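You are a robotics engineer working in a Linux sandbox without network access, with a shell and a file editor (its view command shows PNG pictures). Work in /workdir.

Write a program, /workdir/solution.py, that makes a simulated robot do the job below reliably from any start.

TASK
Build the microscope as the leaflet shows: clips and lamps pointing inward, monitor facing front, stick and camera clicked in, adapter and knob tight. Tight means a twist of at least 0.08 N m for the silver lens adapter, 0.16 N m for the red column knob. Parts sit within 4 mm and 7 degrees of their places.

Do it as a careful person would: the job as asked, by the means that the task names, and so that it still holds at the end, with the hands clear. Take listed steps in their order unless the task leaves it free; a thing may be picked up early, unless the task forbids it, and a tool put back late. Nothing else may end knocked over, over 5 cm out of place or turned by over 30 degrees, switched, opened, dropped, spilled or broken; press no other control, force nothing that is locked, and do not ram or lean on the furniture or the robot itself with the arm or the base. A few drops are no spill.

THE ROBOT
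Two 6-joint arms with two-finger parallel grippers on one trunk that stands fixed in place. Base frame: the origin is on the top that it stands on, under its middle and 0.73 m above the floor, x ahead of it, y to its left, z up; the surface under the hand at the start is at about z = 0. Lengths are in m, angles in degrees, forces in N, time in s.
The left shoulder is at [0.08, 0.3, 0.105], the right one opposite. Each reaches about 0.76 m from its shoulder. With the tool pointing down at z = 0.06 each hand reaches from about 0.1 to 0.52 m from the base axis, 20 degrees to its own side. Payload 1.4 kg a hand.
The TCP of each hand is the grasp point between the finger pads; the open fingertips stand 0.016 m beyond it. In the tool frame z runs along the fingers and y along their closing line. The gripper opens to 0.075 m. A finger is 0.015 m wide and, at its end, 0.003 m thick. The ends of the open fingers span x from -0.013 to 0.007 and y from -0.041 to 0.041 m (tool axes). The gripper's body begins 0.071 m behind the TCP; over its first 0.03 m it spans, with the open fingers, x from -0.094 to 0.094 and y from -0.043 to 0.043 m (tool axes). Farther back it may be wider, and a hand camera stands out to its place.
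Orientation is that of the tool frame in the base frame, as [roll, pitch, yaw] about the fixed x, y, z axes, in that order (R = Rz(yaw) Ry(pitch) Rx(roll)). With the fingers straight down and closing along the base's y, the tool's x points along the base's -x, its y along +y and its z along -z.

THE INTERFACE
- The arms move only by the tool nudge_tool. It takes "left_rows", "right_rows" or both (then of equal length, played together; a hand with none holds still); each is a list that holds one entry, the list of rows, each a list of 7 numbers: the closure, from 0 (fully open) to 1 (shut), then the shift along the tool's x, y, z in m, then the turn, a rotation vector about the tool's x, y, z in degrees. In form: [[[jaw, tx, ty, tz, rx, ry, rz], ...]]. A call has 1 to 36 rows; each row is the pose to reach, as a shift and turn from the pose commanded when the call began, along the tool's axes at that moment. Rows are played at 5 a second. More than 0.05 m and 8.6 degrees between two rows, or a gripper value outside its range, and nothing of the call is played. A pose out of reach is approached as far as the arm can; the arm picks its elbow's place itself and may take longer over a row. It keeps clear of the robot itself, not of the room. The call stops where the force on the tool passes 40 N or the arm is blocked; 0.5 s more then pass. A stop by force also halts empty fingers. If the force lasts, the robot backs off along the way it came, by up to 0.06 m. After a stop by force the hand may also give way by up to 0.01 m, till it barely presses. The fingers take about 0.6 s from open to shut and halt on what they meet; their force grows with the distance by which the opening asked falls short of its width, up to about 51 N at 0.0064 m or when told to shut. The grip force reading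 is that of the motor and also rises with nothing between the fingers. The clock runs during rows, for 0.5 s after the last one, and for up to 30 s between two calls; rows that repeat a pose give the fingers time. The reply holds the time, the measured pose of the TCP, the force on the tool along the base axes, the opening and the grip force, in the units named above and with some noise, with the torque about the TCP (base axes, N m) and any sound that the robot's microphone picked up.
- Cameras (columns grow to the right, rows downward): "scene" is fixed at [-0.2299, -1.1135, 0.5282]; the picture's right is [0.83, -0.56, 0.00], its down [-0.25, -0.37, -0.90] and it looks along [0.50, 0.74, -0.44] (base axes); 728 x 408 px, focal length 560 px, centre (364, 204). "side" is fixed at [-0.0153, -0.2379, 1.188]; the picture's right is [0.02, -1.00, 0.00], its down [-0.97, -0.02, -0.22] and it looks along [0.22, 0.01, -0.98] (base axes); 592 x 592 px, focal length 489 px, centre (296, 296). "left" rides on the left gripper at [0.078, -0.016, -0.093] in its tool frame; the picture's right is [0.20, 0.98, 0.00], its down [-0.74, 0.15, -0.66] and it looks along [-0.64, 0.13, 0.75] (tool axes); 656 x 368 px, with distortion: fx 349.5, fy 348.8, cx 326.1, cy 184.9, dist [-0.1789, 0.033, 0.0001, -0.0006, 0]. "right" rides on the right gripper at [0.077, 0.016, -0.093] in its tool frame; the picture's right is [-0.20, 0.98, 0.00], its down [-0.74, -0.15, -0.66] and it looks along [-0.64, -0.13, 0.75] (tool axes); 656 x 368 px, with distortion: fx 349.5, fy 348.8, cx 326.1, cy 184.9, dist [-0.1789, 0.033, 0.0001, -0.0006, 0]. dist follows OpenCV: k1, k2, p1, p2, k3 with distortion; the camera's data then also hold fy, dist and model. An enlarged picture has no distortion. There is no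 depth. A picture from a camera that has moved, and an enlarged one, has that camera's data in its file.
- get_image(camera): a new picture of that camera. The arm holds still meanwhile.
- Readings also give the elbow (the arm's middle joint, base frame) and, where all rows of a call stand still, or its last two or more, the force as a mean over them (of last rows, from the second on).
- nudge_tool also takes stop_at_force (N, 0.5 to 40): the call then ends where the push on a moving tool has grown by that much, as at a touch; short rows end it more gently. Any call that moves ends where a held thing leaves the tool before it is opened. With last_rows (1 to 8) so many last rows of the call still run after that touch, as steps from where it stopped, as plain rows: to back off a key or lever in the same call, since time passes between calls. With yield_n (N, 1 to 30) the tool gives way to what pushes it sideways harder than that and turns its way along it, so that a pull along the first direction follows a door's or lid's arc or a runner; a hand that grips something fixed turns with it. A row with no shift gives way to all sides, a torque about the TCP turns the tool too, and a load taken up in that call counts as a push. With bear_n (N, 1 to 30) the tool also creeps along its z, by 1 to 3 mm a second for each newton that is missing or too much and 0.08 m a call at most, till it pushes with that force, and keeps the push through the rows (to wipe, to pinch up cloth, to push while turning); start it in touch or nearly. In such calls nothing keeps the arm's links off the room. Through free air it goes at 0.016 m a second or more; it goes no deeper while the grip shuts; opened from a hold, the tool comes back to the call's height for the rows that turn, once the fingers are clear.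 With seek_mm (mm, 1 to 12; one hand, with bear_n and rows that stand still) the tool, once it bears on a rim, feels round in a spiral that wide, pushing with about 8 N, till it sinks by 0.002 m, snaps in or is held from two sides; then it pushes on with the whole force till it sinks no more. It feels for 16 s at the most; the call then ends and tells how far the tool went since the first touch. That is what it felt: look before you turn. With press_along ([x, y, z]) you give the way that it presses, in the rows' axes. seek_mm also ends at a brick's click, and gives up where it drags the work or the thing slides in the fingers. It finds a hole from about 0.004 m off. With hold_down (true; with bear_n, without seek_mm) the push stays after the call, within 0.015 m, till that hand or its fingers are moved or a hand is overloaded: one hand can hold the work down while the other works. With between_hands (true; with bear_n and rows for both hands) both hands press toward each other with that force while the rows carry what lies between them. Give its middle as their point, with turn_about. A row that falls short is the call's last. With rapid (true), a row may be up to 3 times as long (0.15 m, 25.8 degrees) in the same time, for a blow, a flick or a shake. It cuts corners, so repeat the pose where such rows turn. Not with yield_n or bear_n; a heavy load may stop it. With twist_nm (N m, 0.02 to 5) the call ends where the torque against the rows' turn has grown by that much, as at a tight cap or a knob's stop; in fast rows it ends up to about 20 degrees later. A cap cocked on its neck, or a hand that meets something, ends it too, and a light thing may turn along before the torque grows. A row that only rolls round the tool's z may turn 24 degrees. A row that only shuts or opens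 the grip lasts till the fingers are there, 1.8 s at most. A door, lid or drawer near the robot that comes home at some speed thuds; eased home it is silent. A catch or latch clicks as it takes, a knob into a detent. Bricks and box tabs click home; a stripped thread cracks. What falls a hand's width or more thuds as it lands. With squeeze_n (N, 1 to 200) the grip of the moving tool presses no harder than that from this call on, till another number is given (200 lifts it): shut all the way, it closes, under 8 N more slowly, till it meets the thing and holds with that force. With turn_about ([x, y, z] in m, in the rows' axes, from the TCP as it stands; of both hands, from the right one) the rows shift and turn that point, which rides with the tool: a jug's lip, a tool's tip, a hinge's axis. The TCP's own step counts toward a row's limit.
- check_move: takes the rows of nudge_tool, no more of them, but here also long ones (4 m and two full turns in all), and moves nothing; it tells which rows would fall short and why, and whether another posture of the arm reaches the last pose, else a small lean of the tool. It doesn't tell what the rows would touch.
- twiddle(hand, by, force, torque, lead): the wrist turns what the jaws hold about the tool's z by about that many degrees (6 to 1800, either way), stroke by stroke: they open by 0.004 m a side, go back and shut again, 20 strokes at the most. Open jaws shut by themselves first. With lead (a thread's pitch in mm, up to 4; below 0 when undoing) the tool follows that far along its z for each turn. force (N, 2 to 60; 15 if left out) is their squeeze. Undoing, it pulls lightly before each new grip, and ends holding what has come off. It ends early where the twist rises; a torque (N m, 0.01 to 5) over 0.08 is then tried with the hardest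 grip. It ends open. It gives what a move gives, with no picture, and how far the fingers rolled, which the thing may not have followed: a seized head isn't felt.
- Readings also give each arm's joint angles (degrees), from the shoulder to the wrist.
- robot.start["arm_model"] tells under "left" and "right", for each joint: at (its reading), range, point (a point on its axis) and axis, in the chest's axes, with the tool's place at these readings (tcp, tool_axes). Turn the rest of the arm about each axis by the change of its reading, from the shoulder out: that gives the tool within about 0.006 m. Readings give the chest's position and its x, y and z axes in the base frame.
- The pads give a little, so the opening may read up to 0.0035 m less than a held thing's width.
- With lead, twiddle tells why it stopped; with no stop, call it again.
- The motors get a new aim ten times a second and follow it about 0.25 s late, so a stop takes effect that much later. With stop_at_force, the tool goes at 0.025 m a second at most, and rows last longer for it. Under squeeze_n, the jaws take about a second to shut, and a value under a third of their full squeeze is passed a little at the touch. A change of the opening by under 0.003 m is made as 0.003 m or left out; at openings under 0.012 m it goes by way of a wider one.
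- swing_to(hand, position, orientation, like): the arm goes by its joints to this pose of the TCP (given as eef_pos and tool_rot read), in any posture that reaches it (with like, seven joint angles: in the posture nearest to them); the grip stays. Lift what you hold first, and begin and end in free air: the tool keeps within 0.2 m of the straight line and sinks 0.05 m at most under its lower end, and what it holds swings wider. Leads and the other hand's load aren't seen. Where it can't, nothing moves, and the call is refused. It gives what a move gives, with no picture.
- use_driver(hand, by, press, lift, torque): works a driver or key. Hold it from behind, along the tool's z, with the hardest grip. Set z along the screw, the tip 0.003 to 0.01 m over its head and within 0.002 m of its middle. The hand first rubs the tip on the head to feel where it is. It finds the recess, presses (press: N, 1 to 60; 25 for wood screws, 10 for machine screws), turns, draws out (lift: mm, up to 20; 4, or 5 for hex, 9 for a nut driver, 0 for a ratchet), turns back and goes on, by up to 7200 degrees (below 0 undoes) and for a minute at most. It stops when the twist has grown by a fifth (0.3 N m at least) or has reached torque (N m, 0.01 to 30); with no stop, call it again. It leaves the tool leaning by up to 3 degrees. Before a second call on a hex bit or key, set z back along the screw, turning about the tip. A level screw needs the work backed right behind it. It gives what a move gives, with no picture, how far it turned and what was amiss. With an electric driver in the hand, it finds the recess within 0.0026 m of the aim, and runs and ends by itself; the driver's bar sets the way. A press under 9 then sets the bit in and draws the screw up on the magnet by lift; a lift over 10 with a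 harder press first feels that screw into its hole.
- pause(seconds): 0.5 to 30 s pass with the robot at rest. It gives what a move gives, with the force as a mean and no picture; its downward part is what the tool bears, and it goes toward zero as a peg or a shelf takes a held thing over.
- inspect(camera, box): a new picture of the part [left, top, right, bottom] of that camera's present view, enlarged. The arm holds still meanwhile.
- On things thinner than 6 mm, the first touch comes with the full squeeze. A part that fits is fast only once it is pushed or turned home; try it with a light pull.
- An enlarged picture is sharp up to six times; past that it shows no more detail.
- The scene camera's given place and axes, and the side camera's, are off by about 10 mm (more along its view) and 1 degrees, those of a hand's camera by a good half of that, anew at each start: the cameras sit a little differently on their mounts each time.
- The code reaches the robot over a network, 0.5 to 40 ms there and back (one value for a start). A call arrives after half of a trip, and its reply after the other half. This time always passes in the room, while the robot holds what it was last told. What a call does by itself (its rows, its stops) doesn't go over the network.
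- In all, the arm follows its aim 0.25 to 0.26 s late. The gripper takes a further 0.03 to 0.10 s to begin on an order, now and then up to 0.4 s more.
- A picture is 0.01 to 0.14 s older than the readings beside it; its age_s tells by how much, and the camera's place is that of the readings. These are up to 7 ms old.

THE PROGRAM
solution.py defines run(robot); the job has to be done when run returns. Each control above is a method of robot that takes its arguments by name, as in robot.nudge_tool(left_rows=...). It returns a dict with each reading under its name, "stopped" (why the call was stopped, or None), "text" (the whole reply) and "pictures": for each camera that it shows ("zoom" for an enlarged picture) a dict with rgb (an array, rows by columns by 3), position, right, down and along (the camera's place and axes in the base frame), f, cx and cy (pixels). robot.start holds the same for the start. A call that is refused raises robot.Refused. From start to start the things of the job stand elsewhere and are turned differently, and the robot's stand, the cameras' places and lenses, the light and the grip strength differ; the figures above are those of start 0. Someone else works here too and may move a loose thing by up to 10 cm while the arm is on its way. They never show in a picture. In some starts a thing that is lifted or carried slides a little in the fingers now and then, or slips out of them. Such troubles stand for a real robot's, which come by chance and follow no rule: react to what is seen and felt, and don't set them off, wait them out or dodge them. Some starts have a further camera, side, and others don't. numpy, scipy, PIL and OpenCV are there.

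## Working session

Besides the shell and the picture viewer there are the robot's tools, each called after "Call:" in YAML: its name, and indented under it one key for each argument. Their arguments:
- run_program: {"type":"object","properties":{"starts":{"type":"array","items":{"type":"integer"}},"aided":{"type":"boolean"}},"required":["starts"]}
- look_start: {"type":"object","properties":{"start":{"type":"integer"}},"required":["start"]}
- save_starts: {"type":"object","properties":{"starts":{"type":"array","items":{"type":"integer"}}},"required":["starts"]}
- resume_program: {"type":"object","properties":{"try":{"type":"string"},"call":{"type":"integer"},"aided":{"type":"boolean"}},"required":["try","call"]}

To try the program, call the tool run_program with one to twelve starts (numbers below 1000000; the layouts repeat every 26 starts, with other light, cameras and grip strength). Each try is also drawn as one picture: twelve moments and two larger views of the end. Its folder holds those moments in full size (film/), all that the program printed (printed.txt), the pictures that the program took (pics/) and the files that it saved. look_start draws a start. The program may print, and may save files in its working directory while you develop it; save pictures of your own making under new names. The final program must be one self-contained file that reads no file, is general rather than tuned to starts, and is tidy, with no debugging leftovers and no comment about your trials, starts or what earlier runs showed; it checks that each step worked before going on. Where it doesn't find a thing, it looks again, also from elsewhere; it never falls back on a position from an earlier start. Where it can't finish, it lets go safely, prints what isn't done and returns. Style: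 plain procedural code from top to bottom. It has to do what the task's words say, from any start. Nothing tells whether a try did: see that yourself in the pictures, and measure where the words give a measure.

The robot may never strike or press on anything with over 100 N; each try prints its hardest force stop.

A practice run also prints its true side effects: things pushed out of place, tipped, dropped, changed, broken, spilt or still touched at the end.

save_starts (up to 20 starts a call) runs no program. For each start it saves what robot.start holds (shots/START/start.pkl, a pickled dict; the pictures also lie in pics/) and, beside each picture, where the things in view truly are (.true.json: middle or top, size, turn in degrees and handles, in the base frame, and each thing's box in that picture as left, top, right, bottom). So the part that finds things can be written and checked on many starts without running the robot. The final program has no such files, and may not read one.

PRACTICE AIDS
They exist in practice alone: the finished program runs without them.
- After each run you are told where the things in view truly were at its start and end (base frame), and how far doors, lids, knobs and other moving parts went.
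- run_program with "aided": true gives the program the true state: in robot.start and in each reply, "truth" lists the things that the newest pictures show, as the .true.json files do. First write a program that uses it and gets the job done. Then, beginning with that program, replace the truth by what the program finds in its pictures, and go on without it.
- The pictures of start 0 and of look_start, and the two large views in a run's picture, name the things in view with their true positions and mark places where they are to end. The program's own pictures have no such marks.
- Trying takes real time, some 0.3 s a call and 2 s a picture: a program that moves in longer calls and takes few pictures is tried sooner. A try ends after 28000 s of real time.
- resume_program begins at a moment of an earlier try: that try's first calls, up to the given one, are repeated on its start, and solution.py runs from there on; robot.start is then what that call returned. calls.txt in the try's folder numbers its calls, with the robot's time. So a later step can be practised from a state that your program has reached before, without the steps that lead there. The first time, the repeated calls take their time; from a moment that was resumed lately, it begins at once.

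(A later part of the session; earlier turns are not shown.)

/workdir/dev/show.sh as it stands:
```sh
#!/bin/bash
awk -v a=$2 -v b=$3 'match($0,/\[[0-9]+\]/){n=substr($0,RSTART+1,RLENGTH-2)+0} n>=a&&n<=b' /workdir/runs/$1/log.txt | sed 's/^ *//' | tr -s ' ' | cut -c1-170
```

```bash
cd /workdir; sh dev/show.sh 036_start25 585 620 | cut -c1-260; echo; echo; sh dev/show.sh 036_start28 280 298 | cut -c1-260
```

```text
[587] l bracket 0.59 d=[ 0.5 -0.8 4.3 0.4 0.2 -0.1] err=[ 10.1 -13.2 53.7] tilt=[ 22. -37.9] yaw=-0.1
[589] l bracket 0.61 d=[-0.3 0.6 0.2 0.3 0.3 -0. ] err=[ 10.6 -12.8 54. ] tilt=[ 21.8 -38.2] yaw=-0.1
[592] l bracket 0.58 d=[ 0.9 -0.2 0.7 -0.1 -0.1 -0.4] err=[ 10.9 -13.5 53.9] tilt=[ 22.3 -38. ] yaw=-0.2
[592] l bracket 0.58 d=[ 1. -0.2 0.8 -0.1 -0. -0.4] err=[ 11. -13.6 53.9] tilt=[ 22.3 -38. ] yaw=-0.2
[592] load True [-0.7 -0.2 0.9 0.4 -0.1 -0.1]
[592] close_on l tool [329.79 58.75 142.58] q [-40. -6. 23. -56. 8. 15.] F [-0.2, 1.9, 0.6] M [-0.07, 0.03, -0.04] open 35.2 t 1016.6
[595] l bracket 0.58 d=[ 0.2 -0.2 0. -0. 0. -0.3] err=[ 10.9 -13.7 53.5] tilt=[ 22.3 -38.1] yaw=-0.3
[595] l bracket 0.58 d=[ 0.2 -0.2 0.1 -0. 0. -0.3] err=[ 10.9 -13.7 53.5] tilt=[ 22.3 -38.1] yaw=-0.3
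[595] load True [-0.8 -0.2 1.1 0.3 -0. -0. ]
[596] PLAN bracket 0.31 l+90
[596] saved held12
[596] seat [ 68.6 0. 172.8 0. 0. -90. ]
[598] l bracket 0.60 d=[ 0.4 0.2 0.2 0. 1.1 -0. ] err=[-2.4 -4.8 2.1] tilt=[ 0.6 -1.5] yaw=-0.6
[598] l bracket 0.63 d=[0.6 0.3 0.5 0. 1.6 0. ] err=[-2.4 -5. 2.4] tilt=[ 0.6 -1.9] yaw=-0.5
[598] load True [-1.1 0.2 1.7 0. 1.1 0. ]
[599] l base 0.31 d=[ 0.4 -0. -0.1 0. 0. 0. ] 
[606] stopped in row 2 (left hand): the arm was blocked stops so far: 1 stopped in row 2 (left hand): the arm was blocked; the commanded pose is now the measured one
[606] >> Fitting the bracket: the arm was stopped on its way.
File "/workdir/dev/dbg.py", line 121, in g
def g(*a,**k): f(*a,**k); return f0(*a,**k)
~~^^^^^^^^
File "/workdir/dev/micro.py", line 1948, in insert
goal = line_up(arm, step, seat, attempt > 1)
File "/workdir/dev/micro.py", line 1808, in line_up
glide(arm, over @ inv(arm.load.pose), within=1.2)
~~~~~^^^^^^^^^^^^^^^^^^^^^^^^^^^^^^^^^^^^^^^^^^^^
File "/workdir/dev/micro.py", line 631, in glide
play_freely(arm, straight_line(arm, goal, step))
~~~~~~~~~~~^^^^^^^^^^^^^^^^^^^^^^^^^^^^^^^^^^^^^
File "/workdir/dev/micro.py", line 585, in play_freely
raise Trouble("the arm was stopped on its way")

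[606] bracket l tool [ 351.08 -299.03 203.25] q [ -57. 43. -14. -121. 29. -1.] F [2.5, -1.2, 0.6] M [0.01, -0.04, 0.04] open 35.2 t 1038.8
[606] - r tool [ 165.11 -613.71 315.17] q [-70. -22. 9. -48. -0. 0.] F [1.1, 0.3, -0.7] M [0.0, -0.01, 0.0] open 39.6 t 1038.8
[606] saved trouble606
bracket [ 359. -375. 208.] yaw -86.0 tilt 3
[607] PLAN bracket 0.31 l+90
[607] saved held12
[607] seat [ 68.6 0. 172.8 0. 0. -90. ]
[608] stops so far: 1
[609] l bracket 0.65 d=[0.4 0.3 0.6 0. 0.3 0. ] err=[-3.6 -6. 1.1] tilt=[-0.6 0. ] yaw=-0.5
[609] l bracket 0.66 d=[0.5 0.3 0.7 0. 0.4 0. ] err=[-3.6 -6.1 1.2] tilt=[-0.6 -0.1] yaw=-0.5
[609] load True [-1.7 0.3 2.2 -0. 1.4 0. ]
[610] l base 0.09 d=[ 0.2 0. -0. 0. 0. 0. ] 
[611] stops so far: 1
[612] stops so far: 1
[613] stops so far: 1
[614] stops so far: 1
[615] stops so far: 1
[616] stopped in row 2 (left hand): the arm was blocked stops so far: 2 stopped in row 2 (left hand): the arm was blocked; the commanded pose is now the measured one
[616] >> Fitting the bracket: the arm was stopped on its way.
File "/workdir/dev/dbg.py", line 121, in g
def g(*a,**k): f(*a,**k); return f0(*a,**k)
~~^^^^^^^^
File "/workdir/dev/micro.py", line 1948, in insert
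goal = line_up(arm, step, seat, attempt > 1)
File "/workdir/dev/micro.py", line 1808, in line_up
glide(arm, over @ inv(arm.load.pose), within=1.2)
~~~~~^^^^^^^^^^^^^^^^^^^^^^^^^^^^^^^^^^^^^^^^^^^^
File "/workdir/dev/micro.py", line 631, in glide
play_freely(arm, straight_line(arm, goal, step))
~~~~~~~~~~~^^^^^^^^^^^^^^^^^^^^^^^^^^^^^^^^^^^^^
File "/workdir/dev/micro.py", line 585, in play_freely
raise Trouble("the arm was stopped on its way")

[616] bracket l tool [ 353. -298.9 200.67] q [ -57. 43. -13. -122. 29. -1.] F [0.4, -0.7, -0.8] M [0.04, -0.04, 0.04] open 35.2 t 1046.3
[616] - r tool [ 165.42 -613.61 315.17] q [-70. -22. 9. -48. -0. 0.] F [-0.1, -0.1, 0.8] M [0.01, -0.02, -0.01] open 39.6 t 1046.3
[616] saved trouble616
bracket [ 361. -375. 205.] yaw -85.0 tilt 3
[617] >> Fitting the bracket: there is no place to put the bracket down.
File "/workdir/dev/micro.py", line 2093, in persist
lay_down(arm)
~~~~~~~~^^^^^
File "/workdir/dev/micro.py", line 2028, in lay_down
raise Trouble(f"there is no place to put the {load.name} down")

[617] bracket l tool [ 353. -298.9 200.67] q [ -57. 43. -13. -122. 29. -1.] F [0.4, -0.7, -0.8] M [0.04, -0.04, 0.04] open 35.2 t 1046.3
[617] - r tool [ 165.42 -613.61 315.17] q [-70. -22. 9. -48. -0. 0.] F [-0.1, -0.1, 0.8] M [0.01, -0.02, -0.01] open 39.6 t 1046.3
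[617] saved trouble617
bracket [ 359. -375. 205.] yaw -86.0 tilt 3
[618] PLAN bracket 0.31 l+90
[618] saved held12
[618] seat [ 68.6 0. 172.8 0. 0. -90. ]
[619] stops so far: 2
[620] l bracket 0.68 d=[ 0. 0.2 -0. 0. 0.2 0. ] err=[-3.5 -5.8 1.3] tilt=[-0.4 0.1] yaw=-0.5
[620] l bracket 0.68 d=[-0. 0.3 -0. 0. 0.2 0. ] err=[-3.4 -5.8 1.2] tilt=[-0.4 0.1] yaw=-0.5
[620] load True [-1.7 0.2 2.2 -0. 1.6 0. ]


[281] r first lamp 0.53 d=[-1.6 -0.6 -1.6 0.1 0.1 -0.1] err=[-0.5 0.1 -1.7] tilt=[ 0.1 -0.1] yaw=0.6
[283] r first lamp 0.60 d=[ 1.4 -1.2 -0.2 -0. -0. 0.1] err=[ 0.8 -1.2 -1.9] tilt=[ 0.1 -0. ] yaw=0.7
[291] r first lamp 0.45 d=[-1.7 -0.2 1.5 0.1 -0.7 -0. ] err=[ 0.4 0.5 -1.2] tilt=[-0.7 -0.2] yaw=-0.2
[291] r first lamp 0.55 d=[-1.4 -0.1 1.9 0.1 -5.1 -0. ] err=[ 0.8 0.6 -0.8] tilt=[-5.1 -0.1] yaw=-0.3
[291] load True [-0. -0.1 -0. -0.1 -0. 0. ]
[291] close_on r tool [279.96 -83.97 37.02] q [ 42. 12. 21. -37. 4. 44.] F [-0.4, 0.9, -0.4] M [0.0, 0.04, -0.01] open 21.2 t 602.5
[294] r holder 0.53 d=[-0.4 -2.4 -0.6 -0.1 -0. 0.2] 
[294] r holder 0.11 d=[-3.1 -1.9 -1.9 -6.5 1.3 4.7] 
[295] r first lamp 0.49 d=[-0.2 -0. -0.2 0. 0.2 -0. ] err=[ 0.3 0.6 -0.9] tilt=[-4.6 0.2] yaw=-0.3
[295] r first lamp 0.56 d=[-1.8 -0.3 1.2 0.3 -0.5 -0. ] err=[ 0. 0.3 -1.4] tilt=[-0.2 -0.2] yaw=-0.3
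[295] r first lamp 0.54 d=[-0.3 -0.2 -0.2 0.1 1.5 -0. ] err=[ 0.2 0.4 -1. ] tilt=[-3.3 0.1] yaw=-0.3
[295] r first lamp 0.56 d=[-1.6 -0.3 1.4 0.1 -3. -0. ] err=[ 0.3 0.3 -1.2] tilt=[-2.7 0. ] yaw=-0.3
[295] load True [-0.4 -0.4 0.9 -0.3 4.6 0.1]
[295] PLAN first lamp inf r+1
[295] >> Fitting the lamp: no grasp leads the first lamp to its seat.
File "/workdir/dev/micro.py", line 2097, in persist
return install(job, step)
File "/workdir/dev/micro.py", line 2064, in install
arm = fetch(job, step)
File "/workdir/dev/micro.py", line 2052, in fetch
carry_out(plan)
~~~~~~~~~^^^^^^
File "/workdir/dev/dbg.py", line 121, in g
def g(*a,**k): f(*a,**k); return f0(*a,**k)
~~^^^^^^^^
File "/workdir/dev/micro.py", line 2034, in carry_out
raise Trouble(f"no grasp leads the {plan.name} to its seat")

[295] - l tool [173.47 612.75 313.57] q [ 70. -22. 9. -48. 0. 0.] F [-0.1, 0.0, -0.1] M [0.0, 0.04, 0.02] open 0.0 t 607.1
[295] first lamp r tool [279.77 -84.99 64.14] q [ 42. 10. 17. -31. 4. 44.] F [0.6, -0.3, -2.3] M [0.02, -0.06, -0.01] open 20.9 t 607.1
[295] saved trouble295
lamp [293. -25. 51.] yaw -2.0 tilt 0 | lamp [291. -85. 79.] yaw -2.0 tilt 0 | holder [280. -85. 9.] yaw -92.0 tilt 0
[296] PLAN first lamp inf r+1
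[296] >> Fitting the lamp: no grasp leads the first lamp to its seat.
File "/workdir/dev/micro.py", line 2097, in persist
return install(job, step)
File "/workdir/dev/micro.py", line 2064, in install
arm = fetch(job, step)
File "/workdir/dev/micro.py", line 2052, in fetch
carry_out(plan)
~~~~~~~~~^^^^^^
File "/workdir/dev/dbg.py", line 121, in g
def g(*a,**k): f(*a,**k); return f0(*a,**k)
~~^^^^^^^^
File "/workdir/dev/micro.py", line 2034, in carry_out
raise Trouble(f"no grasp leads the {plan.name} to its seat")

[296] - l tool [173.47 612.75 313.57] q [ 70. -22. 9. -48. 0. 0.] F [-0.1, 0.0, -0.1] M [0.0, 0.04, 0.02] open 0.0 t 607.1
[296] first lamp r tool [279.77 -84.99 64.14] q [ 42. 10. 17. -31. 4. 44.] F [0.6, -0.3, -2.3] M [0.02, -0.06, -0.01] open 20.9 t 607.1
[296] saved trouble296
lamp [293. -25. 51.] yaw -2.0 tilt 0 | lamp [291. -85. 79.] yaw -2.0 tilt 0 | holder [280. -85. 9.] yaw -92.0 tilt 0
[297] >> Fitting the lamp: there is no place to put the first lamp down.
File "/workdir/dev/micro.py", line 2093, in persist
lay_down(arm)
~~~~~~~~^^^^^
File "/workdir/dev/micro.py", line 2028, in lay_down
raise Trouble(f"there is no place to put the {load.name} down")

[297] - l tool [173.47 612.75 313.57] q [ 70. -22. 9. -48. 0. 0.] F [-0.1, 0.0, -0.1] M [0.0, 0.04, 0.02] open 0.0 t 607.1
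[297] first lamp r tool [279.77 -84.99 64.14] q [ 42. 10. 17. -31. 4. 44.] F [0.6, -0.3, -2.3] M [0.02, -0.06, -0.01] open 20.9 t 607.1
[297] saved trouble297
lamp [293. -25. 51.] yaw -2.0 tilt 0 | lamp [291. -85. 79.] yaw -2.0 tilt 0 | holder [280. -85. 9.] yaw -92.0 tilt 0
[298] PLAN first lamp inf r+1
[298] >> Fitting the lamp: no grasp leads the first lamp to its seat.
File "/workdir/dev/micro.py", line 2097, in persist
return install(job, step)
File "/workdir/dev/micro.py", line 2064, in install
arm = fetch(job, step)
File "/workdir/dev/micro.py", line 2052, in fetch
carry_out(plan)
~~~~~~~~~^^^^^^
File "/workdir/dev/dbg.py", line 121, in g
def g(*a,**k): f(*a,**k); return f0(*a,**k)
~~^^^^^^^^
File "/workdir/dev/micro.py", line 2034, in carry_out
raise Trouble(f"no grasp leads the {plan.name} to its seat")

[298] - l tool [173.47 612.75 313.57] q [ 70. -22. 9. -48. 0. 0.] F [-0.1, 0.0, -0.1] M [0.0, 0.04, 0.02] open 0.0 t 607.1
[298] first lamp r tool [279.77 -84.99 64.14] q [ 42. 10. 17. -31. 4. 44.] F [0.6, -0.3, -2.3] M [0.02, -0.06, -0.01] open 20.9 t 607.1
[298] saved trouble298
lamp [293. -25. 51.] yaw -2.0 tilt 0 | lamp [291. -85. 80.] yaw -2.0 tilt 0 | holder [280. -85. 9.] yaw -92.0 tilt 0
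```

```bash
cd /workdir; cat src/50_move.py | cut -c1-200
```

```text
# ---------------------------------------------------------------------------------------------------
# Moving
# ---------------------------------------------------------------------------------------------------

CRUISING_HEIGHT = 0.11                                            # over the tallest loose part


def read_pose(reply, hand):
    turn = Rotation.from_euler("xyz", reply[hand + "_tool_rot"], degrees=True)
    return pose(reply[hand + "_eef_pos"], turn.as_rotvec())


def take_readings(job, reply):
    for arm in job.arms.values():
        arm.read = joints_for(arm.stated, read_pose(reply, arm.hand))
        arm.joints = true_joints(arm, arm.read)
        arm.opening = reply[arm.hand + "_opening"] / MM


def tool(arm):
    return tool_pose(arm, arm.joints)


def send(arm, rows, **options):
    reply = arm.job.robot.nudge_tool(**{arm.hand + "_rows": [np.array(rows).tolist()]}, **options)
    take_readings(arm.job, reply)
    heard = str(reply.get("heard"))
    arm.job.snaps += len(re.findall("snap|click", heard)) - heard.count("pop")
    return reply


def dead_band(arm, joints):
    """How far each joint trails its aim. The shoulder sticks more when it bears much."""
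    return DEAD_BAND + 0.1 * DEG * np.maximum(0, np.abs(gravity_torques(arm, joints)) - 8)


def play(arm, path, lean=0, **options):
    """Plays rows of true joints. Each joint's aim is led by its dead band in the way that it moves, and by lean."""
    band = dead_band(arm, path[-1])
    lead, last, aims = np.clip(arm.aim - arm.read, -band, band), arm.read, [arm.aim]
    for joints, extra in zip(read_joints(arm, np.array(path)), np.broadcast_to(lean, np.shape(path))):
        lead, last = np.clip(lead + 4 * (joints - last), -band, band), joints
        aims += list(joint_line(arm, aims[-1], np.clip(joints + lead + extra, LOWEST, HIGHEST), 0.04))
    for first in range(1, len(aims), 36):
        steps = to_vector(inv(tool_pose(arm.stated, arm.aim)) @ tool_pose(arm.stated, np.array(aims[first:first + 36])))
        reply = send(arm, [[1 - arm.jaw / FULL_OPENING, *step[:3], *step[3:] / DEG] for step in steps], **options)
        if reply["stopped"] or "out of reach" in reply["text"]:
            arm.aim = arm.read if reply["stopped"] else arm.read + present_lean(arm, reply)
            break
        arm.aim = aims[first + len(steps) - 1]
    return reply


def play_freely(arm, path):
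    """Plays rows that should touch nothing. There the aim can be no farther off than the joints' friction explains."""
    if play(arm, path)["stopped"]:
        raise Trouble("the arm was stopped on its way")
    band = 1.5 * dead_band(arm, arm.joints)
    arm.aim = arm.read + np.clip(arm.aim - arm.read, -band, band)


def set_jaw(arm, opening, **options):
    """Moves the fingers alone."""
    if opening == arm.jaw and not options:
        return
    arm.jaw = float(np.clip(opening, 0, FULL_OPENING))
    row = [1 - arm.jaw / FULL_OPENING, 0, 0, 0, 0, 0, 0]
    send(arm, [row] * 3, **options)


def joint_line(arm, start, goal, step=0.03):
    """Rows from start to goal, straight in the joints."""
    T = tool_pose(arm, np.linspace(start, goal, 9))
    moves = to_vector(inv(T[:-1]) @ T[1:])
    longest = max(np.linalg.norm(moves[:, :3], axis=1).max() / step, np.linalg.norm(moves[:, 3:], axis=1).max() / (3.5 * step))
    return np.linspace(start, goal, 2 + int(8 * longest))[1:]


def nearest_joints(arm, T, start):
    """The joints within the limits that come nearest to a tool pose; the tool leans sooner than it leaves its place."""
    exact = joints_for(arm, T)
    if joint_room(arm, exact) > 0:
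        return exact
    low, high = LOWEST + arm.offsets + DEG, HIGHEST + arm.offsets - DEG
    return least_squares(lambda joints: to_vector(inv(T) @ tool_pose(arm, joints)) * (1, 1, 1, 0.02, 0.02, 0.02) / MM,
                         np.clip(start, low, high), bounds=(low, high), max_nfev=15).x


def straight_line(arm, goal, step=0.01):
    """Rows that take the tool straight to a pose, or as near as the joints allow."""
    start = tool(arm)
    move = to_vector(inv(start) @ goal)
    count = 1 + int(max(np.linalg.norm(move[:3]) / step, np.linalg.norm(move[3:]) / (5 * step)))
    path = [arm.joints]
    for T in start @ from_vector(np.linspace(0 * move, move, count + 1)[1:]):
        path.append(nearest_joints(arm, T, path[-1]))
    return np.array(path[1:])


def glide(arm, goal, step=0.01, within=None):
    """Goes straight to a pose and, given a tolerance in mm, corrects until the tool is that near."""
    for _ in range(9):
        play_freely(arm, straight_line(arm, goal, step))
        miss = to_vector(inv(tool(arm)) @ goal)
        if not within or np.linalg.norm(miss * [1, 1, 1, 0.06, 0.06, 0.06]) < within * MM:
            return
    if np.linalg.norm(miss[:3]) > (5 + within) * MM:
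        raise Trouble("the hand does not get to its place")


def obstacles(arm):
    return {name: T for name, T in arm.job.places.items() if not (arm.load and name == arm.load.name)}


def room_at(arm, joints):
    return clearance(arm, joints, arm.opening, obstacles(arm), arm.load, beside=other_arm(arm).joints)


def route(arm, goal, widening=0.03):
    """Corners of a free way to the goal's joints, well over the table, found by growing a tree from either end."""
    if not np.isfinite(goal).all():
        raise Trouble("a pose is out of reach")
    rng, ends = arm.job.rng, np.array([arm.joints, goal])
    at_ends = room_at(arm, ends)

    def free(a, b):
        path = joint_line(arm, a, b, 0.012)
        from_ends = np.linalg.norm(path[:, None] - ends, axis=-1)
        wanted = np.minimum(0.015, (at_ends - 1.5 * MM + widening * from_ends).min(1))
        return (room_at(arm, path) > wanted).all()

    def above(end):
        centres, radii = placed_balls(arm, end, arm.opening, arm.load)
        missing = CRUISING_HEIGHT - (centres[:, 2] - radii).min()
        higher = nearest_joints(arm, raised(tool_pose(arm, end), missing), end) if missing > 0.01 else end
        return [end, higher] if missing > 0.01 and swing_is_safe(higher) and free(end, higher) else [end]

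    leaving, arriving = above(ends[0]), above(ends[1])[::-1]
    if free(leaving[-1], arriving[0]):
        return leaving[1:] + arriving
    trees = [[leaving[-1:]], [arriving[:1]]]
    for trial in range(600):
        mine, theirs = trees[trial % 2], trees[1 - trial % 2]
        branch = mine[rng.integers(len(mine))]
        pull = rng.uniform() * (theirs[0][0] - branch[-1]) * rng.integers(2)
        corner = branch[-1] + pull + 0.6 * rng.uniform(0.25, 1) ** 2 * (rng.normal(size=6) * 0.6 - [0, 0.5, 0.5, 0, 0, 0])
        corner = np.clip(corner, LOWEST + arm.offsets + 3 * DEG, HIGHEST + arm.offsets - 3 * DEG)
        if swing_is_safe(corner) and free(branch[-1], corner):
            mine.append(branch + [corner])
            for other in sorted(theirs, key=lambda b: np.linalg.norm(b[-1] - corner))[:2]:
                if free(corner, other[-1]):
                    way = (mine[-1] + other[::-1])[::1 if trial % 2 == 0 else -1]
                    for i in range(len(way) - 2, 0, -1):
                        if free(way[i - 1], way[i + 1]):
                            del way[i]
                    return leaving[1:] + way[1:-1] + arriving
    if widening < 0.005:
        raise Trouble("no free way was found")
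    return route(arm, goal, widening / 3)


def travel(arm, goal):
    corners = [arm.joints] + route(arm, goal)
    play_freely(arm, np.vstack([joint_line(arm, a, b) for a, b in zip(corners, corners[1:])] + [goal]))


def rise(arm, height=0.3):
    play_freely(arm, straight_line(arm, raised(tool(arm), max(0, height - tool(arm)[2, 3])), 0.015))
```

```bash
cd /workdir; cat src/90_hands.py | cut -c1-200
```

```text
# ---------------------------------------------------------------------------------------------------
# Taking parts, passing them on and letting them go
# ---------------------------------------------------------------------------------------------------

SEEN = 0.27                                                       # share of its edges by which a thing counts as seen


def doubt(arm, guess, shift, turn):
    """Covariance of a pose from its own deviations along the base's axes and from those of the camera."""
    return spread(shift, turn, level_frame(guess)) + spread(1.5, 0.35, inv(guess) @ camera_pose(arm, arm.joints))


def sight(arm, name, guesses, *covers):
    """The pose of a thing in a new picture, or None. Each wider covariance has to give a clearly better fit."""
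    guesses = np.reshape(guesses, (-1, 4, 4))
    corners = apply(guesses, shape_of(name).corners).reshape(-1, 3)
    pic, best, best_score = photograph(arm, np.vstack([corners + 8 * MM, corners - 8 * MM])), None, SEEN / 1.2
    for cover in covers:
        T, score, _ = max((measure(pic, name, guess, cover) for guess in guesses), key=lambda f: f[1])
        if score > 1.2 * best_score:
            best, best_score = T, score
        if best_score > 0.75:
            break
    return best


def tongue_turn(arm, name, guess):
    """By how many degrees a clip is turned from a pose, going by a new picture; None if that does not tell."""
    pic = photograph(arm, apply(guess @ YAWS, [(0.032, 0, 0), (0.01, 0, 0.016)]).reshape(-1, 3))
    seen = find_tongue(pic, name, measure(pic, name, guess, doubt(arm, guess, 0.7, 0.3))[0])
    return None if seen is None else yaw_of(inv(guess) @ seen)


def backed(T, distance):
    return T @ pose(-distance * UP)


def held_pose(arm):
    return tool(arm) @ arm.load.pose


def holds(arm, width):
    """Whether the shut fingers are as far apart as a part of this width would keep them."""
    return width - 4.5 < arm.opening < width + 2


def come_in(arm, name, place, grip, opening, skew=(0, 0)):
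    """Brings the open hand round a part, looking at it on the way."""
    in_air, standing = arm_holding(arm.job, name), holder_round(arm.job, name)
    shift, turn = (3, 3, 1), (0.3, 0.3, 0.7 if standing else 3)
    if has_fallen(arm.job, name) and name not in arm.job.done.values():
        shift, turn = (3, 3, 2.5), 1 if in_air else 2.5

    def aim(back):
        return backed(above_floor(skewed(place @ grip, *skew), 0 if in_air else floor_under(name, place), opening), back)

    set_jaw(arm, opening)
    joints = joints_for(arm, np.array([aim(back) for back in (0.1, 0.07, 0.035, 0)]))
    usable = joint_room(arm, joints[:3]) > 0
    usable[usable] = room_at(arm, joints[:3][usable]) > 4 * MM
    travel(arm, joints[0] if usable.all() else joints[1] if usable[1:].all() else nearest_joints(arm, aim(0.035), joints[3]))
    for back in (0.035, 0):
        place = sight(arm, name, place, doubt(arm, place, shift, turn))
        if place is None:
            raise Trouble(f"the {name} is not where it was")
        glide(arm, aim(back), within=5 if back else 1.2)


def close_on(arm, name, grip, width):
    set_jaw(arm, 0)
    if not holds(arm, width):
        raise Trouble(f"the {name} is not between the fingers")
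    spin = tongue_turn(arm, name, tool(arm) @ inv(grip)) if kind_of(name) == "clip" else None
    grip = at(yaw=-spin) @ grip if spin else grip
    arm.load = Record(name=name, grip=grip, first_grip=grip, width=width, pose=inv(grip))
    see_load(arm)


def see_load(arm):
    """Finds how the part sits in the fingers, where it can only slide along their faces. Tells whether it shows."""
    load = arm.load
    if not holds(arm, load.width):
        raise Trouble(f"the {load.name} slipped out")
    guess = from_vector(to_vector(load.pose @ load.grip) * (1, 0, 1, 0, 1, 0)) @ inv(load.grip)
    covers = [spread((slide, 0.4, slide), (0.4, turn, 0.4), inv(guess) @ pose(PAD)) for slide, turn in ((2.5, 3), (5, 12))]
    guesses = [guess] if load.grip is load.first_grip else [guess, inv(load.first_grip)]
    seen = sight(arm, load.name, tool(arm) @ guesses, *covers)
    if seen is not None:
        load.pose = inv(tool(arm)) @ seen
    slid = to_vector(pose(-PAD) @ load.pose @ load.grip @ pose(PAD))
    if np.linalg.norm(slid[:3]) > 4 * MM or np.linalg.norm(slid[3:]) > 5 * DEG:
        load.grip = inv(from_vector(to_vector(load.pose @ load.grip) * (1, 0, 1, 0, 1, 0)) @ inv(load.grip))
    arm.job.places[load.name] = held_pose(arm)
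    return seen is not None


def let_go(arm):
    """Opens the fingers as wide as there is room for, and draws them back."""
    width, start, arm.load = arm.load.width, tool(arm), None
    way = joints_for(arm, start @ BACK)
    room = [clearance(arm, way, width + extra, obstacles(arm), enough=3.5 * MM).min() for extra in OPENINGS]
    set_jaw(arm, width + OPENINGS[np.argmax(np.array(room) > max(room) - 0.5 * MM)])
    glide(arm, backed(start, 0.035))


def turned_about(T, point, yaws):
    """A pose turned about the vertical through a point, by each of some angles in degrees."""
    return pose(point, np.multiply.outer(yaws, DEG * UP)) @ pose(-point) @ T


def draw_out(arm, holder):
    """Works the held part out of a holder. If the holder comes along, both are put back."""
    job, name, start, count = arm.job, arm.load.name, tool(arm), np.arange(1, 13)
    seat, rest = job.contents[holder].pop(name), job.places[holder]
    way = raised(turned_about(start, held_pose(arm)[:3, 3], 3 * np.sin(count * np.pi / 2)), 1.5 * MM * count)
    play_freely(arm, [joints for joints in joints_for(arm, way) if joint_room(arm, joints) > 0] or [arm.joints])
    glide(arm, raised(start, 0.03), step=0.005)
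    pic = photograph(arm, apply(rest, 1.1 * SHAPES[holder].corners))
    _, resting, _ = measure(pic, holder, rest, doubt(arm, rest, (3, 3, 0.5), (0.3, 0.3, 3)))
    _, hanging, _ = measure(pic, holder, held_pose(arm) @ inv(seat), spread(2.5, (7, 3, 3), seat))
    if hanging < 1.5 * max(resting, SEEN):
        return
    glide(arm, start, step=0.005)
    if (tool(arm) - start)[2, 3] > 4 * MM:
        return glide(arm, raised(start, 0.03), step=0.005)
    press(arm, 0)
    let_go(arm)
    job.contents[holder][name] = seat
    job.missing.append(name)
    raise Trouble(f"the {holder} comes along with the {name}")


def take(plan):
    """Picks a part up. Until it is in the hand it counts as missing."""
    arm, name, job = plan.arm, plan.name, plan.arm.job
    make_room(arm)
    job.missing.append(name)
    come_in(arm, name, plan.place, plan.grip, plan.width + WIDER + abs(plan.skew[0]), plan.skew)
    close_on(arm, name, plan.grip, plan.width)
    job.missing.remove(name)
    if holder_round(job, name):
        draw_out(arm, holder_round(job, name))
    else:
        glide(arm, raised(tool(arm), 0.03), step=0.005)
    see_load(arm)


def carry(arm, place):
    travel(arm, joints_for(arm, place @ inv(arm.load.pose)))


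def hand_over(giver, move):
    name = giver.load.name
    make_room(giver)
    carry(giver, move.place)
    see_load(giver)
    come_in(move.taker, name, held_pose(giver), move.grip, move.width + WIDER)
    close_on(move.taker, name, move.grip, move.width)
    let_go(giver)
    see_load(move.taker)
    park(giver)


def press(arm, force):
    """Pushes the held part straight down with a force; with none, the arm relaxes where it is."""
    lean = lean_for(arm, arm.joints, held_pose(arm)[:3, 3], -force * UP)
    play(arm, [arm.joints] * 4, np.linspace(arm.aim - arm.read, lean, 5)[1:])


def put_down(arm, rest):
    """Stands the held part on the table."""
    carry(arm, raised(rest, 0.03))
    see_load(arm)
    glide(arm, raised(rest, 3 * MM) @ inv(arm.load.pose))
    for force in (3, 3, 0):
        press(arm, force)
    arm.job.places[arm.load.name] = rest
    let_go(arm)


# ---------------------------------------------------------------------------------------------------
# Putting parts in
# ---------------------------------------------------------------------------------------------------

def see_parent(arm, parent):
    guess = arm.job.places[parent]
    shift, turn = {"base": (0.5, 0.1), "holder": ((3, 3, 0.5), (0.3, 0.3, 2))}.get(parent, (0.5, (0.7, 0.7, 1.3)))
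    return sight(arm, parent, guess, doubt(arm, guess, shift, turn))


def see_on_parent(arm, name, parent, *deviations):
    """The pose of a part in the frame of the thing that takes it, as seen from where the arm is, or None."""
    under, places = see_parent(arm, parent), arm.job.places
    if under is None:
        return None
    guess = under @ inv(places[parent]) @ places[name]
    seen = sight(arm, name, guess, *[spread(shift, turn, level_frame(guess)) for shift, turn in deviations])
    return None if seen is None else inv(under) @ seen


def goal_seen_by_other(arm, parent, seat):
    """The seat's pose as the other hand's camera finds it beside the held part, or None."""
    helper, name = other_arm(arm), arm.load.name
    arm.job.places[name] = held_pose(arm)
    joints, share = clear_view(helper, (name, parent))
    if share < 0.1:
        return None
    travel(helper, joints)
    seen = see_on_parent(helper, name, parent, (2, 1), (4, 5))
    park(helper)
    return None if seen is None else held_pose(arm) @ inv(seen) @ seat


def height_over(arm, goal):
    return (inv(goal) @ held_pose(arm))[2, 3]


def line_up(arm, step, seat, helped):
    """Holds the part just over its seat, correcting by sight. Gives the seat's pose."""
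    for _ in range(4):
        see_load(arm)
        parent = see_parent(arm, step.parent)
        goal = (arm.job.places[step.parent] if parent is None else parent) @ seat
        over = raised(goal, step.depth + 3 * MM)
        if np.linalg.norm(to_vector(inv(over) @ held_pose(arm)) * [1, 1, 0.5, 0.06, 0.06, 0.06]) < 2.5 * MM:
            break
        glide(arm, over @ inv(arm.load.pose), within=1.2)
    better = goal_seen_by_other(arm, step.parent, seat) if helped or (parent is None and step.parent != "base") else None
    if better is None:
        return goal
    glide(arm, raised(better, step.depth + 3 * MM) @ inv(arm.load.pose), within=1.2)
    return better


def wipe(arm, goal, reach, push):
    """Wipes the part to and fro over its seat under a light push, each time in another direction, so that it drops in."""
    count = np.arange(1, 19)
    angles = arm.job.rng.uniform(0, np.pi) + count * np.pi / len(count)
    ways = np.sin(count * np.pi / 3)[:, None] * np.c_[np.cos(angles), np.sin(angles), 0 * angles]
    places = raised(goal, height_over(arm, goal)) @ pose(reach * ways, np.outer(np.sin(1.3 * count), DEG * UP))
    path = joints_for(arm, places @ inv(arm.load.pose))
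    if np.isfinite(path).all():
        play(arm, path, lean_for(arm, path, places[0, :3, 3], 1.2 * ways - push * UP))


def move_to_height(arm, goal, height):
    """Moves the part straight up or down to a height over its seat, unless it meets something."""
    play(arm, straight_line(arm, raised(tool(arm), height - height_over(arm, goal)), 0.004), stop_at_force=12)


def engage(arm, step, goal, leeway):
    """Feels for the seat with the part's end. Tells whether it has dropped in."""
    play(arm, straight_line(arm, raised(goal, step.depth - 2 * MM) @ inv(arm.load.pose), 0.002))
    middle = goal
    for reach in (2, 2.7, 3.4):
        wipe(arm, middle, reach * MM, 2.5)
        middle = pose((goal - held_pose(arm))[:3, 3] * (0.5, 0.5, 0)) @ middle
        press(arm, 6)
        if height_over(arm, goal) < step.depth - step.free + leeway:
            return True
        press(arm, 1)
    return False


def slide_home(arm, step, goal):
    """Lowers the part until it rests on its seat, working it free where it sticks. Tells whether it got there."""
    for attempt in range(4):
        move_to_height(arm, goal, -1.5 * MM)
        press(arm, 4)
        if height_over(arm, goal) < min(0.3 * step.depth, (2 + attempt) * MM):
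            return True
        wipe(arm, goal, 1.5 * MM, 4)
    return False


def click_in(arm, snaps):
    """Pushes harder and harder until one more snap is heard, unless the part skids away. Tells whether it snapped in."""
    start = tool(arm)
    for force in range(10, 35, 4):
        if arm.job.snaps > snaps or np.linalg.norm((tool(arm) - start)[:2, 3]) > (2 + 0.3 * force) * MM:
            break
        press(arm, force)
    return arm.job.snaps > snaps


def stroke_range(arm, joints_at):
    """The widest stretch of turns, round the present one, that the arm has room for."""
    yaws = np.arange(-75, 76, 5)
    joints = joints_at(yaws)
    good = joint_room(arm, joints) > 3 * DEG
    good[good] = clearance(arm, joints[good], arm.load.width + LOOSER, obstacles(arm)) > 3 * MM
    blocked = np.r_[-80, yaws[~good], 80]
    return blocked[blocked > 0].min() - 5, blocked[blocked < 0].max() + 5


def twist_of(reply, arm, axis):
    """The clockwise twist that the hand puts on a part."""
    lever = (tool(arm) - axis)[:3, 3]
    return (reply[arm.hand + "_wrist_torque"] + np.cross(lever, reply[arm.hand + "_contact_force"])) @ axis[:3, 2]


def screw(arm, step, goal):
    """Runs a part down its thread stroke by stroke. Tells whether the twist has grown by as much as is wanted."""
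    (whole, wanted), load = step.thread, arm.load
    start, yaw, turned, running, ending = (inv(goal) @ held_pose(arm))[:3, 3], 0, 0, [], []

    def joints_at(yaws):
        place = start * (1, 1, max(0, 1 - turned / whole))
        return joints_for(arm, goal @ pose(place, np.outer(yaws, DEG * UP)) @ inv(load.pose))

    def grip_anew():
        """Takes the part at the start of a stroke, high enough for the fingers to stay off what is under it."""
        for higher in (2, 4, 6):
            press(arm, 0)
            set_jaw(arm, load.width + LOOSER)
            load.pose = inv(raised(load.grip, higher * MM))
            play(arm, joints_at(np.linspace(yaw if higher == 2 else first, first, 15)))
            set_jaw(arm, 0)
            if holds(arm, load.width - 1):
                return
        raise Trouble(f"the {load.name} is not between the fingers")

    first, last = stroke_range(arm, joints_at)
    while turned < whole + 900 and first - last >= 15:
        if yaw <= last:
            grip_anew()
            yaw = first
        late = turned > whole - 300 or (turned > whole / 2 and running[-1] > np.median(running) + wanted)
        by = min(yaw - last, 8 if late else 40)
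        path = joints_at(np.linspace(yaw, yaw - by, 2 + by // 5)[1:])
        reply = play(arm, path, lean_for(arm, path, goal[:3, 3], -UP * (step.push if late else 3)))
        yaw, turned = yaw - by, turned + by
        if turned < 200 and np.linalg.norm((goal - held_pose(arm))[:2, 3]) > 7.5 * MM:
            break
        (ending if late else running).append(twist_of(reply, arm, goal))
        if len(ending) >= 3 and np.mean(ending[-3:]) > np.median(running) + wanted:
            return True
    return False


def gap_to_seat(arm, name, step, seat):
    """How far a part is from its seat (1 at 3 mm or 5 degrees), seen from here or from a clearer view; None if not seen."""
    job, gaps = arm.job, []
    for looker in (None, arm, other_arm(arm), arm):
        if looker:
            make_room(looker)
            joints, share = clear_view(looker, (name, step.parent))
            if share < 0.1:
                continue
            travel(looker, joints)
        seen = see_on_parent(looker or arm, name, step.parent, (1, 1), ((2, 2, 6), (2, 2, 6)))
        if seen is not None:
            off = to_vector(inv(seat) @ seen) * [1, 1, 1, 1, 1, PARTS[step.kind].turn and step.kind != "clip"]
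            gaps.append(max(np.linalg.norm(off[:3]) / (3 * MM), np.linalg.norm(off[3:]) / (5 * DEG)))
            if gaps[-1] < 1 or len(gaps) == 2:
                break
    return min(gaps, default=None)


def insert(arm, step, seat):
    """Puts the held part into a seat, lets go of it and checks that it sits well."""
    job, load = arm.job, arm.load
    make_room(arm)
    carry(arm, raised(job.places[step.parent] @ seat, step.depth + 5 * MM))
    snaps, rest = job.snaps, pose(seat[:3, 3], yaw_of(seat) * DEG * UP) @ step.sag
    for attempt in range(6):
        goal = line_up(arm, step, seat, attempt > 1)
        home = engage(arm, step, goal, 0.3 * MM * attempt) and (
            screw(arm, step, goal) if step.thread else click_in(arm, snaps) if step.clicks else slide_home(arm, step, goal))
        press(arm, 0)
        if home:
            job.places[load.name] = job.places[step.parent] @ rest
            let_go(arm)
            gap = gap_to_seat(arm, load.name, step, rest)
            if gap is None:
                job.missing.append(load.name)
                raise Trouble(f"the {load.name} is not seen in its seat")
            if gap < 1 and (job.snaps > snaps or not step.clicks):
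                return
            make_room(arm)
            come_in(arm, load.name, job.places[load.name], load.grip, load.width + LOOSER)
            close_on(arm, load.name, load.grip, load.width)
        move_to_height(arm, goal, step.depth + 5 * MM)
    raise Trouble(f"the {load.name} does not go in")


def clip_turn(job, name, goal):
    """How far a clip is turned on its pin, in degrees."""
    for arm in sorted(job.arms.values(), key=lambda arm: np.linalg.norm((tool(arm) - goal)[:3, 3])) * 2:
        make_room(arm)
        joints, share = clear_view(arm, (name,))
        if share > 0.3:
            travel(arm, joints)
            turn = tongue_turn(arm, name, goal)
            if turn is not None:
                return turn
    raise Trouble("its tongue is not seen")


def turn_clip(job, name, goal):
    """Takes a clip by the top of its hub, in the grip that has the most room, and turns it to a goal."""
    place, width = job.places[name], PARTS["clip"].pinches[0][1]
    around, tilt, lean = DEG * job.rng.uniform((0, -100, -12), (360, 100, 12), (16000, 3)).T
    grips = (pose(12 * MM * UP, np.outer(around, UP)) @ pose(turn=np.outer(lean, (1, 0, 0)))
             @ pose(turn=np.outer(tilt, (0, 1, 0))) @ FINGERS_DOWN @ pose(-PAD))
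    opening, others = width + OPENINGS[-1], {other: T for other, T in job.places.items() if other != name}
    grips = above_floor(grips, 0, opening)
    costs = {arm: strain(arm, np.array([place, goal])[:, None] @ grips, opening, others, 0).max(0) + np.abs(lean)
             for arm in job.arms.values()}
    arm = min(costs, key=lambda arm: costs[arm].min())
    if np.isinf(costs[arm].min()):
        raise Trouble("there is no room to take it")
    make_room(arm)
    grip = grips[costs[arm].argmin()]
    come_in(arm, name, place, grip, opening)
    close_on(arm, name, grip, width)
    try:
        turn = yaw_of(inv(place) @ goal) + np.clip(yaw_of(inv(held_pose(arm)) @ place), -10, 10)
        glide(arm, turned_about(tool(arm), held_pose(arm)[:3, 3], turn), step=0.004)
        press(arm, 0)
    finally:
        job.places[name] = goal
        let_go(arm)
```

```bash
cd /workdir; ls runs/036_start23/fits | awk -F_ '$1>=310 && $1<=370' | tr '\n' ' '; cat dev/mont.py
```

```text
0313_long_sleeve.jpg 0315_long_sleeve.jpg 0322_long_sleeve.jpg 0324_long_sleeve.jpg 0326_long_sleeve.jpg 0327_base.jpg 0332_trouble.jpg 0334_long_sleeve.jpg 0335_base.jpg 0345_trouble.jpg 0347_trouble.jpg 0365_long_sleeve.jpg 0367_long_sleeve.jpg import sys, cv2, numpy as np
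def mont(files, cols, out, scale=1.0, labels=None):
    ims=[cv2.imread(f) if isinstance(f,str) else f for f in files]
    ims=[cv2.resize(i,None,fx=scale,fy=scale,interpolation=cv2.INTER_AREA if scale<1 else cv2.INTER_CUBIC) if i is not None else np.zeros((10,10,3),np.uint8) for i in ims]
    h=max(i.shape[0] for i in ims); w=max(i.shape[1] for i in ims)
    rows=(len(ims)+cols-1)//cols
    M=np.zeros((rows*h,cols*w,3),np.uint8)
    for k,i in enumerate(ims):
        r,c=divmod(k,cols); M[r*h:r*h+i.shape[0],c*w:c*w+i.shape[1]]=i
        lab=labels[k] if labels else (files[k].split('/')[-1] if isinstance(files[k],str) else str(k))
        cv2.putText(M,lab,(c*w+4,r*h+16),0,0.5,(0,255,255),1)
    cv2.imwrite(out,M)
if __name__=='__main__':
    mont(sys.argv[4:],int(sys.argv[2]),sys.argv[1],float(sys.argv[3]))
```

```bash
cd /workdir/runs/036_start23/fits; python3 /workdir/dev/mont.py /tmp/a.png 3 0.7 0315_long_sleeve.jpg 0324_long_sleeve.jpg 0326_long_sleeve.jpg 0327_base.jpg 0334_long_sleeve.jpg 0365_long_sleeve.jpg
```

```text
(no output)
```

View /tmp/a.png

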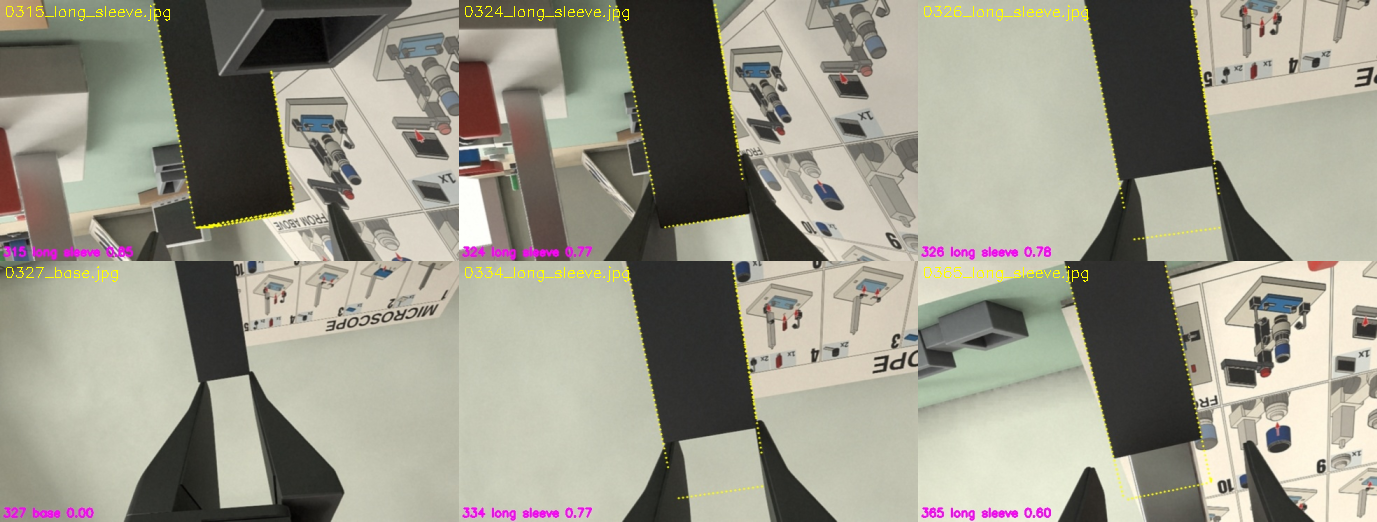

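```bash
cd /workdir; cat src/60_sight.py | cut -c1-200
```

```text
# ---------------------------------------------------------------------------------------------------
# Fitting shapes to pictures. Here poses and points are in the camera's frame.
# ---------------------------------------------------------------------------------------------------

def project(pic, points):
    return points[..., :2] / np.maximum(points[..., 2:], 1e-3) * pic.f + pic.centre


def ray_span(planes, eye, rays, grow):
    """Where each ray enters and leaves a convex solid."""
    slope = rays @ planes[:, :3].T
    t = (grow - planes[:, 3] - planes[:, :3] @ eye) / np.where(np.abs(slope) < 1e-12, 1e-12, slope)
    return np.where(slope <= -1e-12, t, 0).max(1), np.where(slope > -1e-12, t, 1).min(1)


def hidden(points, things):
    """Which points lie behind any of the things, each a shape, its pose and a margin."""
    out = np.zeros(len(points), bool)
    for S, T, grow in things:
        eye, rays = inv(T)[:3, 3], points @ T[:3, :3]
        for s in S.solids:
            enter, leave = ray_span(s.planes, eye, rays, grow)
            hit = leave > enter
            for hole in s.holes if hit.any() else ():
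                first, last = ray_span(hole.planes, eye, rays, 0.2 * MM)
                hit &= (first > enter) | (last < leave)
            out |= hit
    return out


def behind(points, balls):
    """Which points lie behind any of the balls (x, y, z, radius)."""
    shares = np.clip(points @ balls[:, :3].T / (points ** 2).sum(1, keepdims=True), 0, 1)
    return (np.linalg.norm(shares[..., None] * points[:, None] - balls[:, :3], axis=-1) < balls[:, 3]).any(1)


def outline(S, eye):
    """A shape's edge points and their directions, with the flanks of its drums as seen from the eye."""
    points, ways = [S.points], [S.ways]
    for frame, ((r0, z0), (r1, z1)) in S.flanks:
        x, y, z = apply(inv(frame), [eye])[0]
        ratio = (r0 + (r1 - r0) * (z - z0) / (z1 - z0)) / np.hypot(x, y)
        for angle in np.arctan2(y, x) + np.arccos(ratio) * np.array([1, -1]) if abs(ratio) < 1 else ():
            a, b = apply(frame, [(r * np.cos(angle), r * np.sin(angle), h) for r, h in ((r0, z0), (r1, z1))])
            n = max(3, int(abs(z1 - z0) / S.step))
            points.append(np.linspace(a, b, n + 2)[1:-1])
            ways.append(np.tile((b - a) / np.linalg.norm(b - a), (n, 1)))
    return np.vstack(points), np.vstack(ways)


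def in_frame(pic, points, border=4):
    pixels = project(pic, points)
    return (points[..., 2] > 0.01) & (pixels > border).all(-1) & (pixels < pic.size - 1 - border).all(-1)


def visible_edges(pic, S, T, others):
    """The edge points that should show, in the shape's frame, and their normals in the picture."""
    points, ways = outline(S, inv(T)[:3, 3])
    C, D = apply(T, points), ways @ T[:3, :3].T
    along = D[:, :2] - C[:, :2] * D[:, 2:] / np.maximum(C[:, 2:], 1e-3)
    length = np.linalg.norm(along, axis=1)
    keep = np.flatnonzero(in_frame(pic, C) & (length > 0.15))
    keep = keep[~hidden(C[keep], [(S, T, -0.15 * MM), *others]) & ~behind(C[keep], pic.other_arm)]
    return points[keep], np.c_[-along[keep, 1], along[keep, 0]] / length[keep, None]


def nearest_edges(pic, pixels, normals, reach):
    """For each point the distance along its normal to the likeliest edge, and that edge's strength."""
    steps = np.arange(-reach - 2, reach + 3)
    line = pixels[:, None] + steps[:, None] * normals[:, None]
    grids = [(line + k * normals[:, None, ::-1] * [1, -1]).astype(np.float32) for k in range(-2, 3)]
    colour = np.mean([cv2.remap(pic.soft, g, None, cv2.INTER_LINEAR, borderMode=cv2.BORDER_REPLICATE) for g in grids], 0)
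    slope = np.sqrt(((colour[:, 2:] - colour[:, :-2]) ** 2).mean(2))
    a, b, c = slope[:, :-2], slope[:, 1:-1], slope[:, 2:]
    offsets = steps[2:-2] + np.clip(0.5 * (a - c) / np.minimum(a - 2 * b + c, -1e-6), -0.5, 0.5)
    contrast = b / (2 + 0.05 * colour[:, 2:-2].mean(2))
    strength = np.where((b >= a) & (b > c) & (contrast > 0.6), contrast ** 2 / (contrast ** 2 + 4), 0)
    best = np.arange(len(pixels)), (strength * np.exp(-2 * (offsets / reach) ** 2)).argmax(1)
    return offsets[best], strength[best]


def edge_slopes(pic, T, points, normals):
    """How far each edge moves in the picture for a small change of the pose."""
    C = apply(T, points)
    g = np.c_[normals, -(normals * C[:, :2]).sum(1) / C[:, 2]] * pic.f / C[:, 2:] @ T[:3, :3]
    return np.c_[g, np.cross(points, g)]


def refine(pic, S, T, guess, cover, others, reaches=(8, 5, 3, 2)):
    """Pulls a pose onto the nearest edges. Gives the pose, the share of edges met and the information gained."""
    prior = inv(cover)
    for reach in reaches:
        points, normals = visible_edges(pic, S, T, others)
        if len(points) < 12:
            return T, 0.0, np.zeros((6, 6))
        pixels = project(pic, apply(T, points))
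        offsets, strength = nearest_edges(pic, pixels, normals, reach)
        for scale in reach * np.array([0.5, 0.25, 0.25]):
            error = offsets + ((pixels - project(pic, apply(T, points))) * normals).sum(1)
            weight = strength / (1 + (error / scale) ** 2) ** 2 / reach ** 2
            J = edge_slopes(pic, T, points, normals)
            info = J.T @ (J * weight[:, None])
            T = T @ from_vector(np.linalg.solve(info + prior, J.T @ (weight * error) - prior @ to_vector(inv(guess) @ T)))
    return T, float(np.mean(strength * np.exp(-0.5 * error ** 2))), info


@lru_cache(12)
def edge_maps(pic, width):
    """For each of 12 directions, how strong an edge (0 to 255) lies within that many pixels."""
    if width:
        box = np.ones((width + 1, width + 1))
        return np.array([cv2.blur(cv2.dilate(m, box), box.shape) for m in edge_maps(pic, 0)])
    gx, gy = (cv2.Sobel(pic.soft, -1, dx, 1 - dx, scale=0.25) for dx in (1, 0))
    xx, xy, yy = (cv2.blur(m.mean(2), (3, 3)) for m in (gx * gx, gx * gy, gy * gy))
    power = (xx + yy) / (2 + 0.05 * pic.soft.mean(2)) ** 2
    ways = [(float(np.cos(a)), float(np.sin(a))) for a in np.arange(12) * np.pi / 12]
    shares = np.array([(xx * c * c + 2 * xy * c * s + yy * s * s) / (xx + yy + 1e-6) for c, s in ways])
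    return np.clip(255 * shares ** 6 * power / (power + 4), 0, 255).astype(np.uint8)


@lru_cache(32)
def colour_map(pic, colour):
    """How well each pixel suits a colour, judged against the table's. Anything but table earns half marks."""
    ratio = np.log((pic.soft + 4) / (pic.table + 4)).astype(np.float32)
    light, red, blue = ratio.mean(2), ratio[..., 0] - ratio[..., 1], ratio[..., 2] - ratio[..., 1]
    table = np.hypot(red, blue) < 0.07
    light -= np.median(light[table]) if table.mean() > 0.05 else 0
    thing = np.maximum((red + blue - 0.14 + 0.13 * np.maximum(-0.55 - light, 0)) / 0.035, (np.abs(red - blue) - 0.3) / 0.06)
    grey = [thing, (0.5 - red) / 0.1, (0.45 - np.abs(blue - red)) / 0.1]
    tests = {"any": [thing], "grey": grey, "dark": [thing, (-0.3 - light) / 0.15], "pale": grey + [(light + 0.45) / 0.15],
             "blue": [(blue - red - 0.45) / 0.12], "red": [(red - 0.75) / 0.12, (blue + 0.15) / 0.1],
             "wood": [(red - 0.35) / 0.07, (-0.1 - blue) / 0.07]}[colour]
    return 0.5 + 0.25 * (np.tanh(thing / 2) + np.tanh(np.min(tests, 0) / 2))


def sample(pic, image, points, *layer):
    x, y = np.moveaxis(np.clip(project(pic, points) + 0.5, 0, pic.size - 1).astype(int), -1, 0)
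    return image[(*layer, y, x)]


def colour_match(pic, S, poses):
    """The share of a shape's inside that is seen in its colour, at each pose."""
    total = sum(sample(pic, colour_map(pic, c), apply(poses, S.inside[S.colours == c])).sum(-1) for c in set(S.colours))
    return total / max(1, len(S.inside))


def fit(pic, S, guess, cover, others, rng):
    """Searches the poses that the covariance allows, narrowing down on the best, and refines those."""
    points, normals = visible_edges(pic, S, guess, others)
    if len(points) < 12:
        return guess, 0.0, np.zeros((6, 6))
    some = rng.permutation(len(points))[:160]
    points, normals = points[some], normals[some]
    ways = np.round(np.arctan2(normals[:, 1], normals[:, 0]) * 12 / np.pi).astype(int) % 12
    root, best = np.linalg.cholesky(cover), np.zeros((1, 6))
    for width, scale, count, keep in ((8, 1.2, 2500, 60), (4, 0.3, 1500, 30), (2, 0.1, 1000, 200)):
        tried = best[rng.integers(len(best), size=count)] + scale * rng.normal(size=(count, 6))
        tried[0] = 0
        poses = guess @ from_vector(tried @ root.T)
        merit = sample(pic, edge_maps(pic, width), apply(poses, points), ways).mean(1) / 255
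        merit = merit + 0.25 * colour_match(pic, S, poses) - 0.002 * (tried ** 2).sum(1)
        best = tried[np.argsort(-merit)[:keep]]
    results = []
    while len(best) and len(results) < 3:
        results.append(refine(pic, S, guess @ from_vector(root @ best[0]), guess, cover, others))
        best = best[np.linalg.norm(best - best[0], axis=1) > 1]
    return max(results, key=lambda r: r[1] + 0.25 * colour_match(pic, S, r[0]))
```

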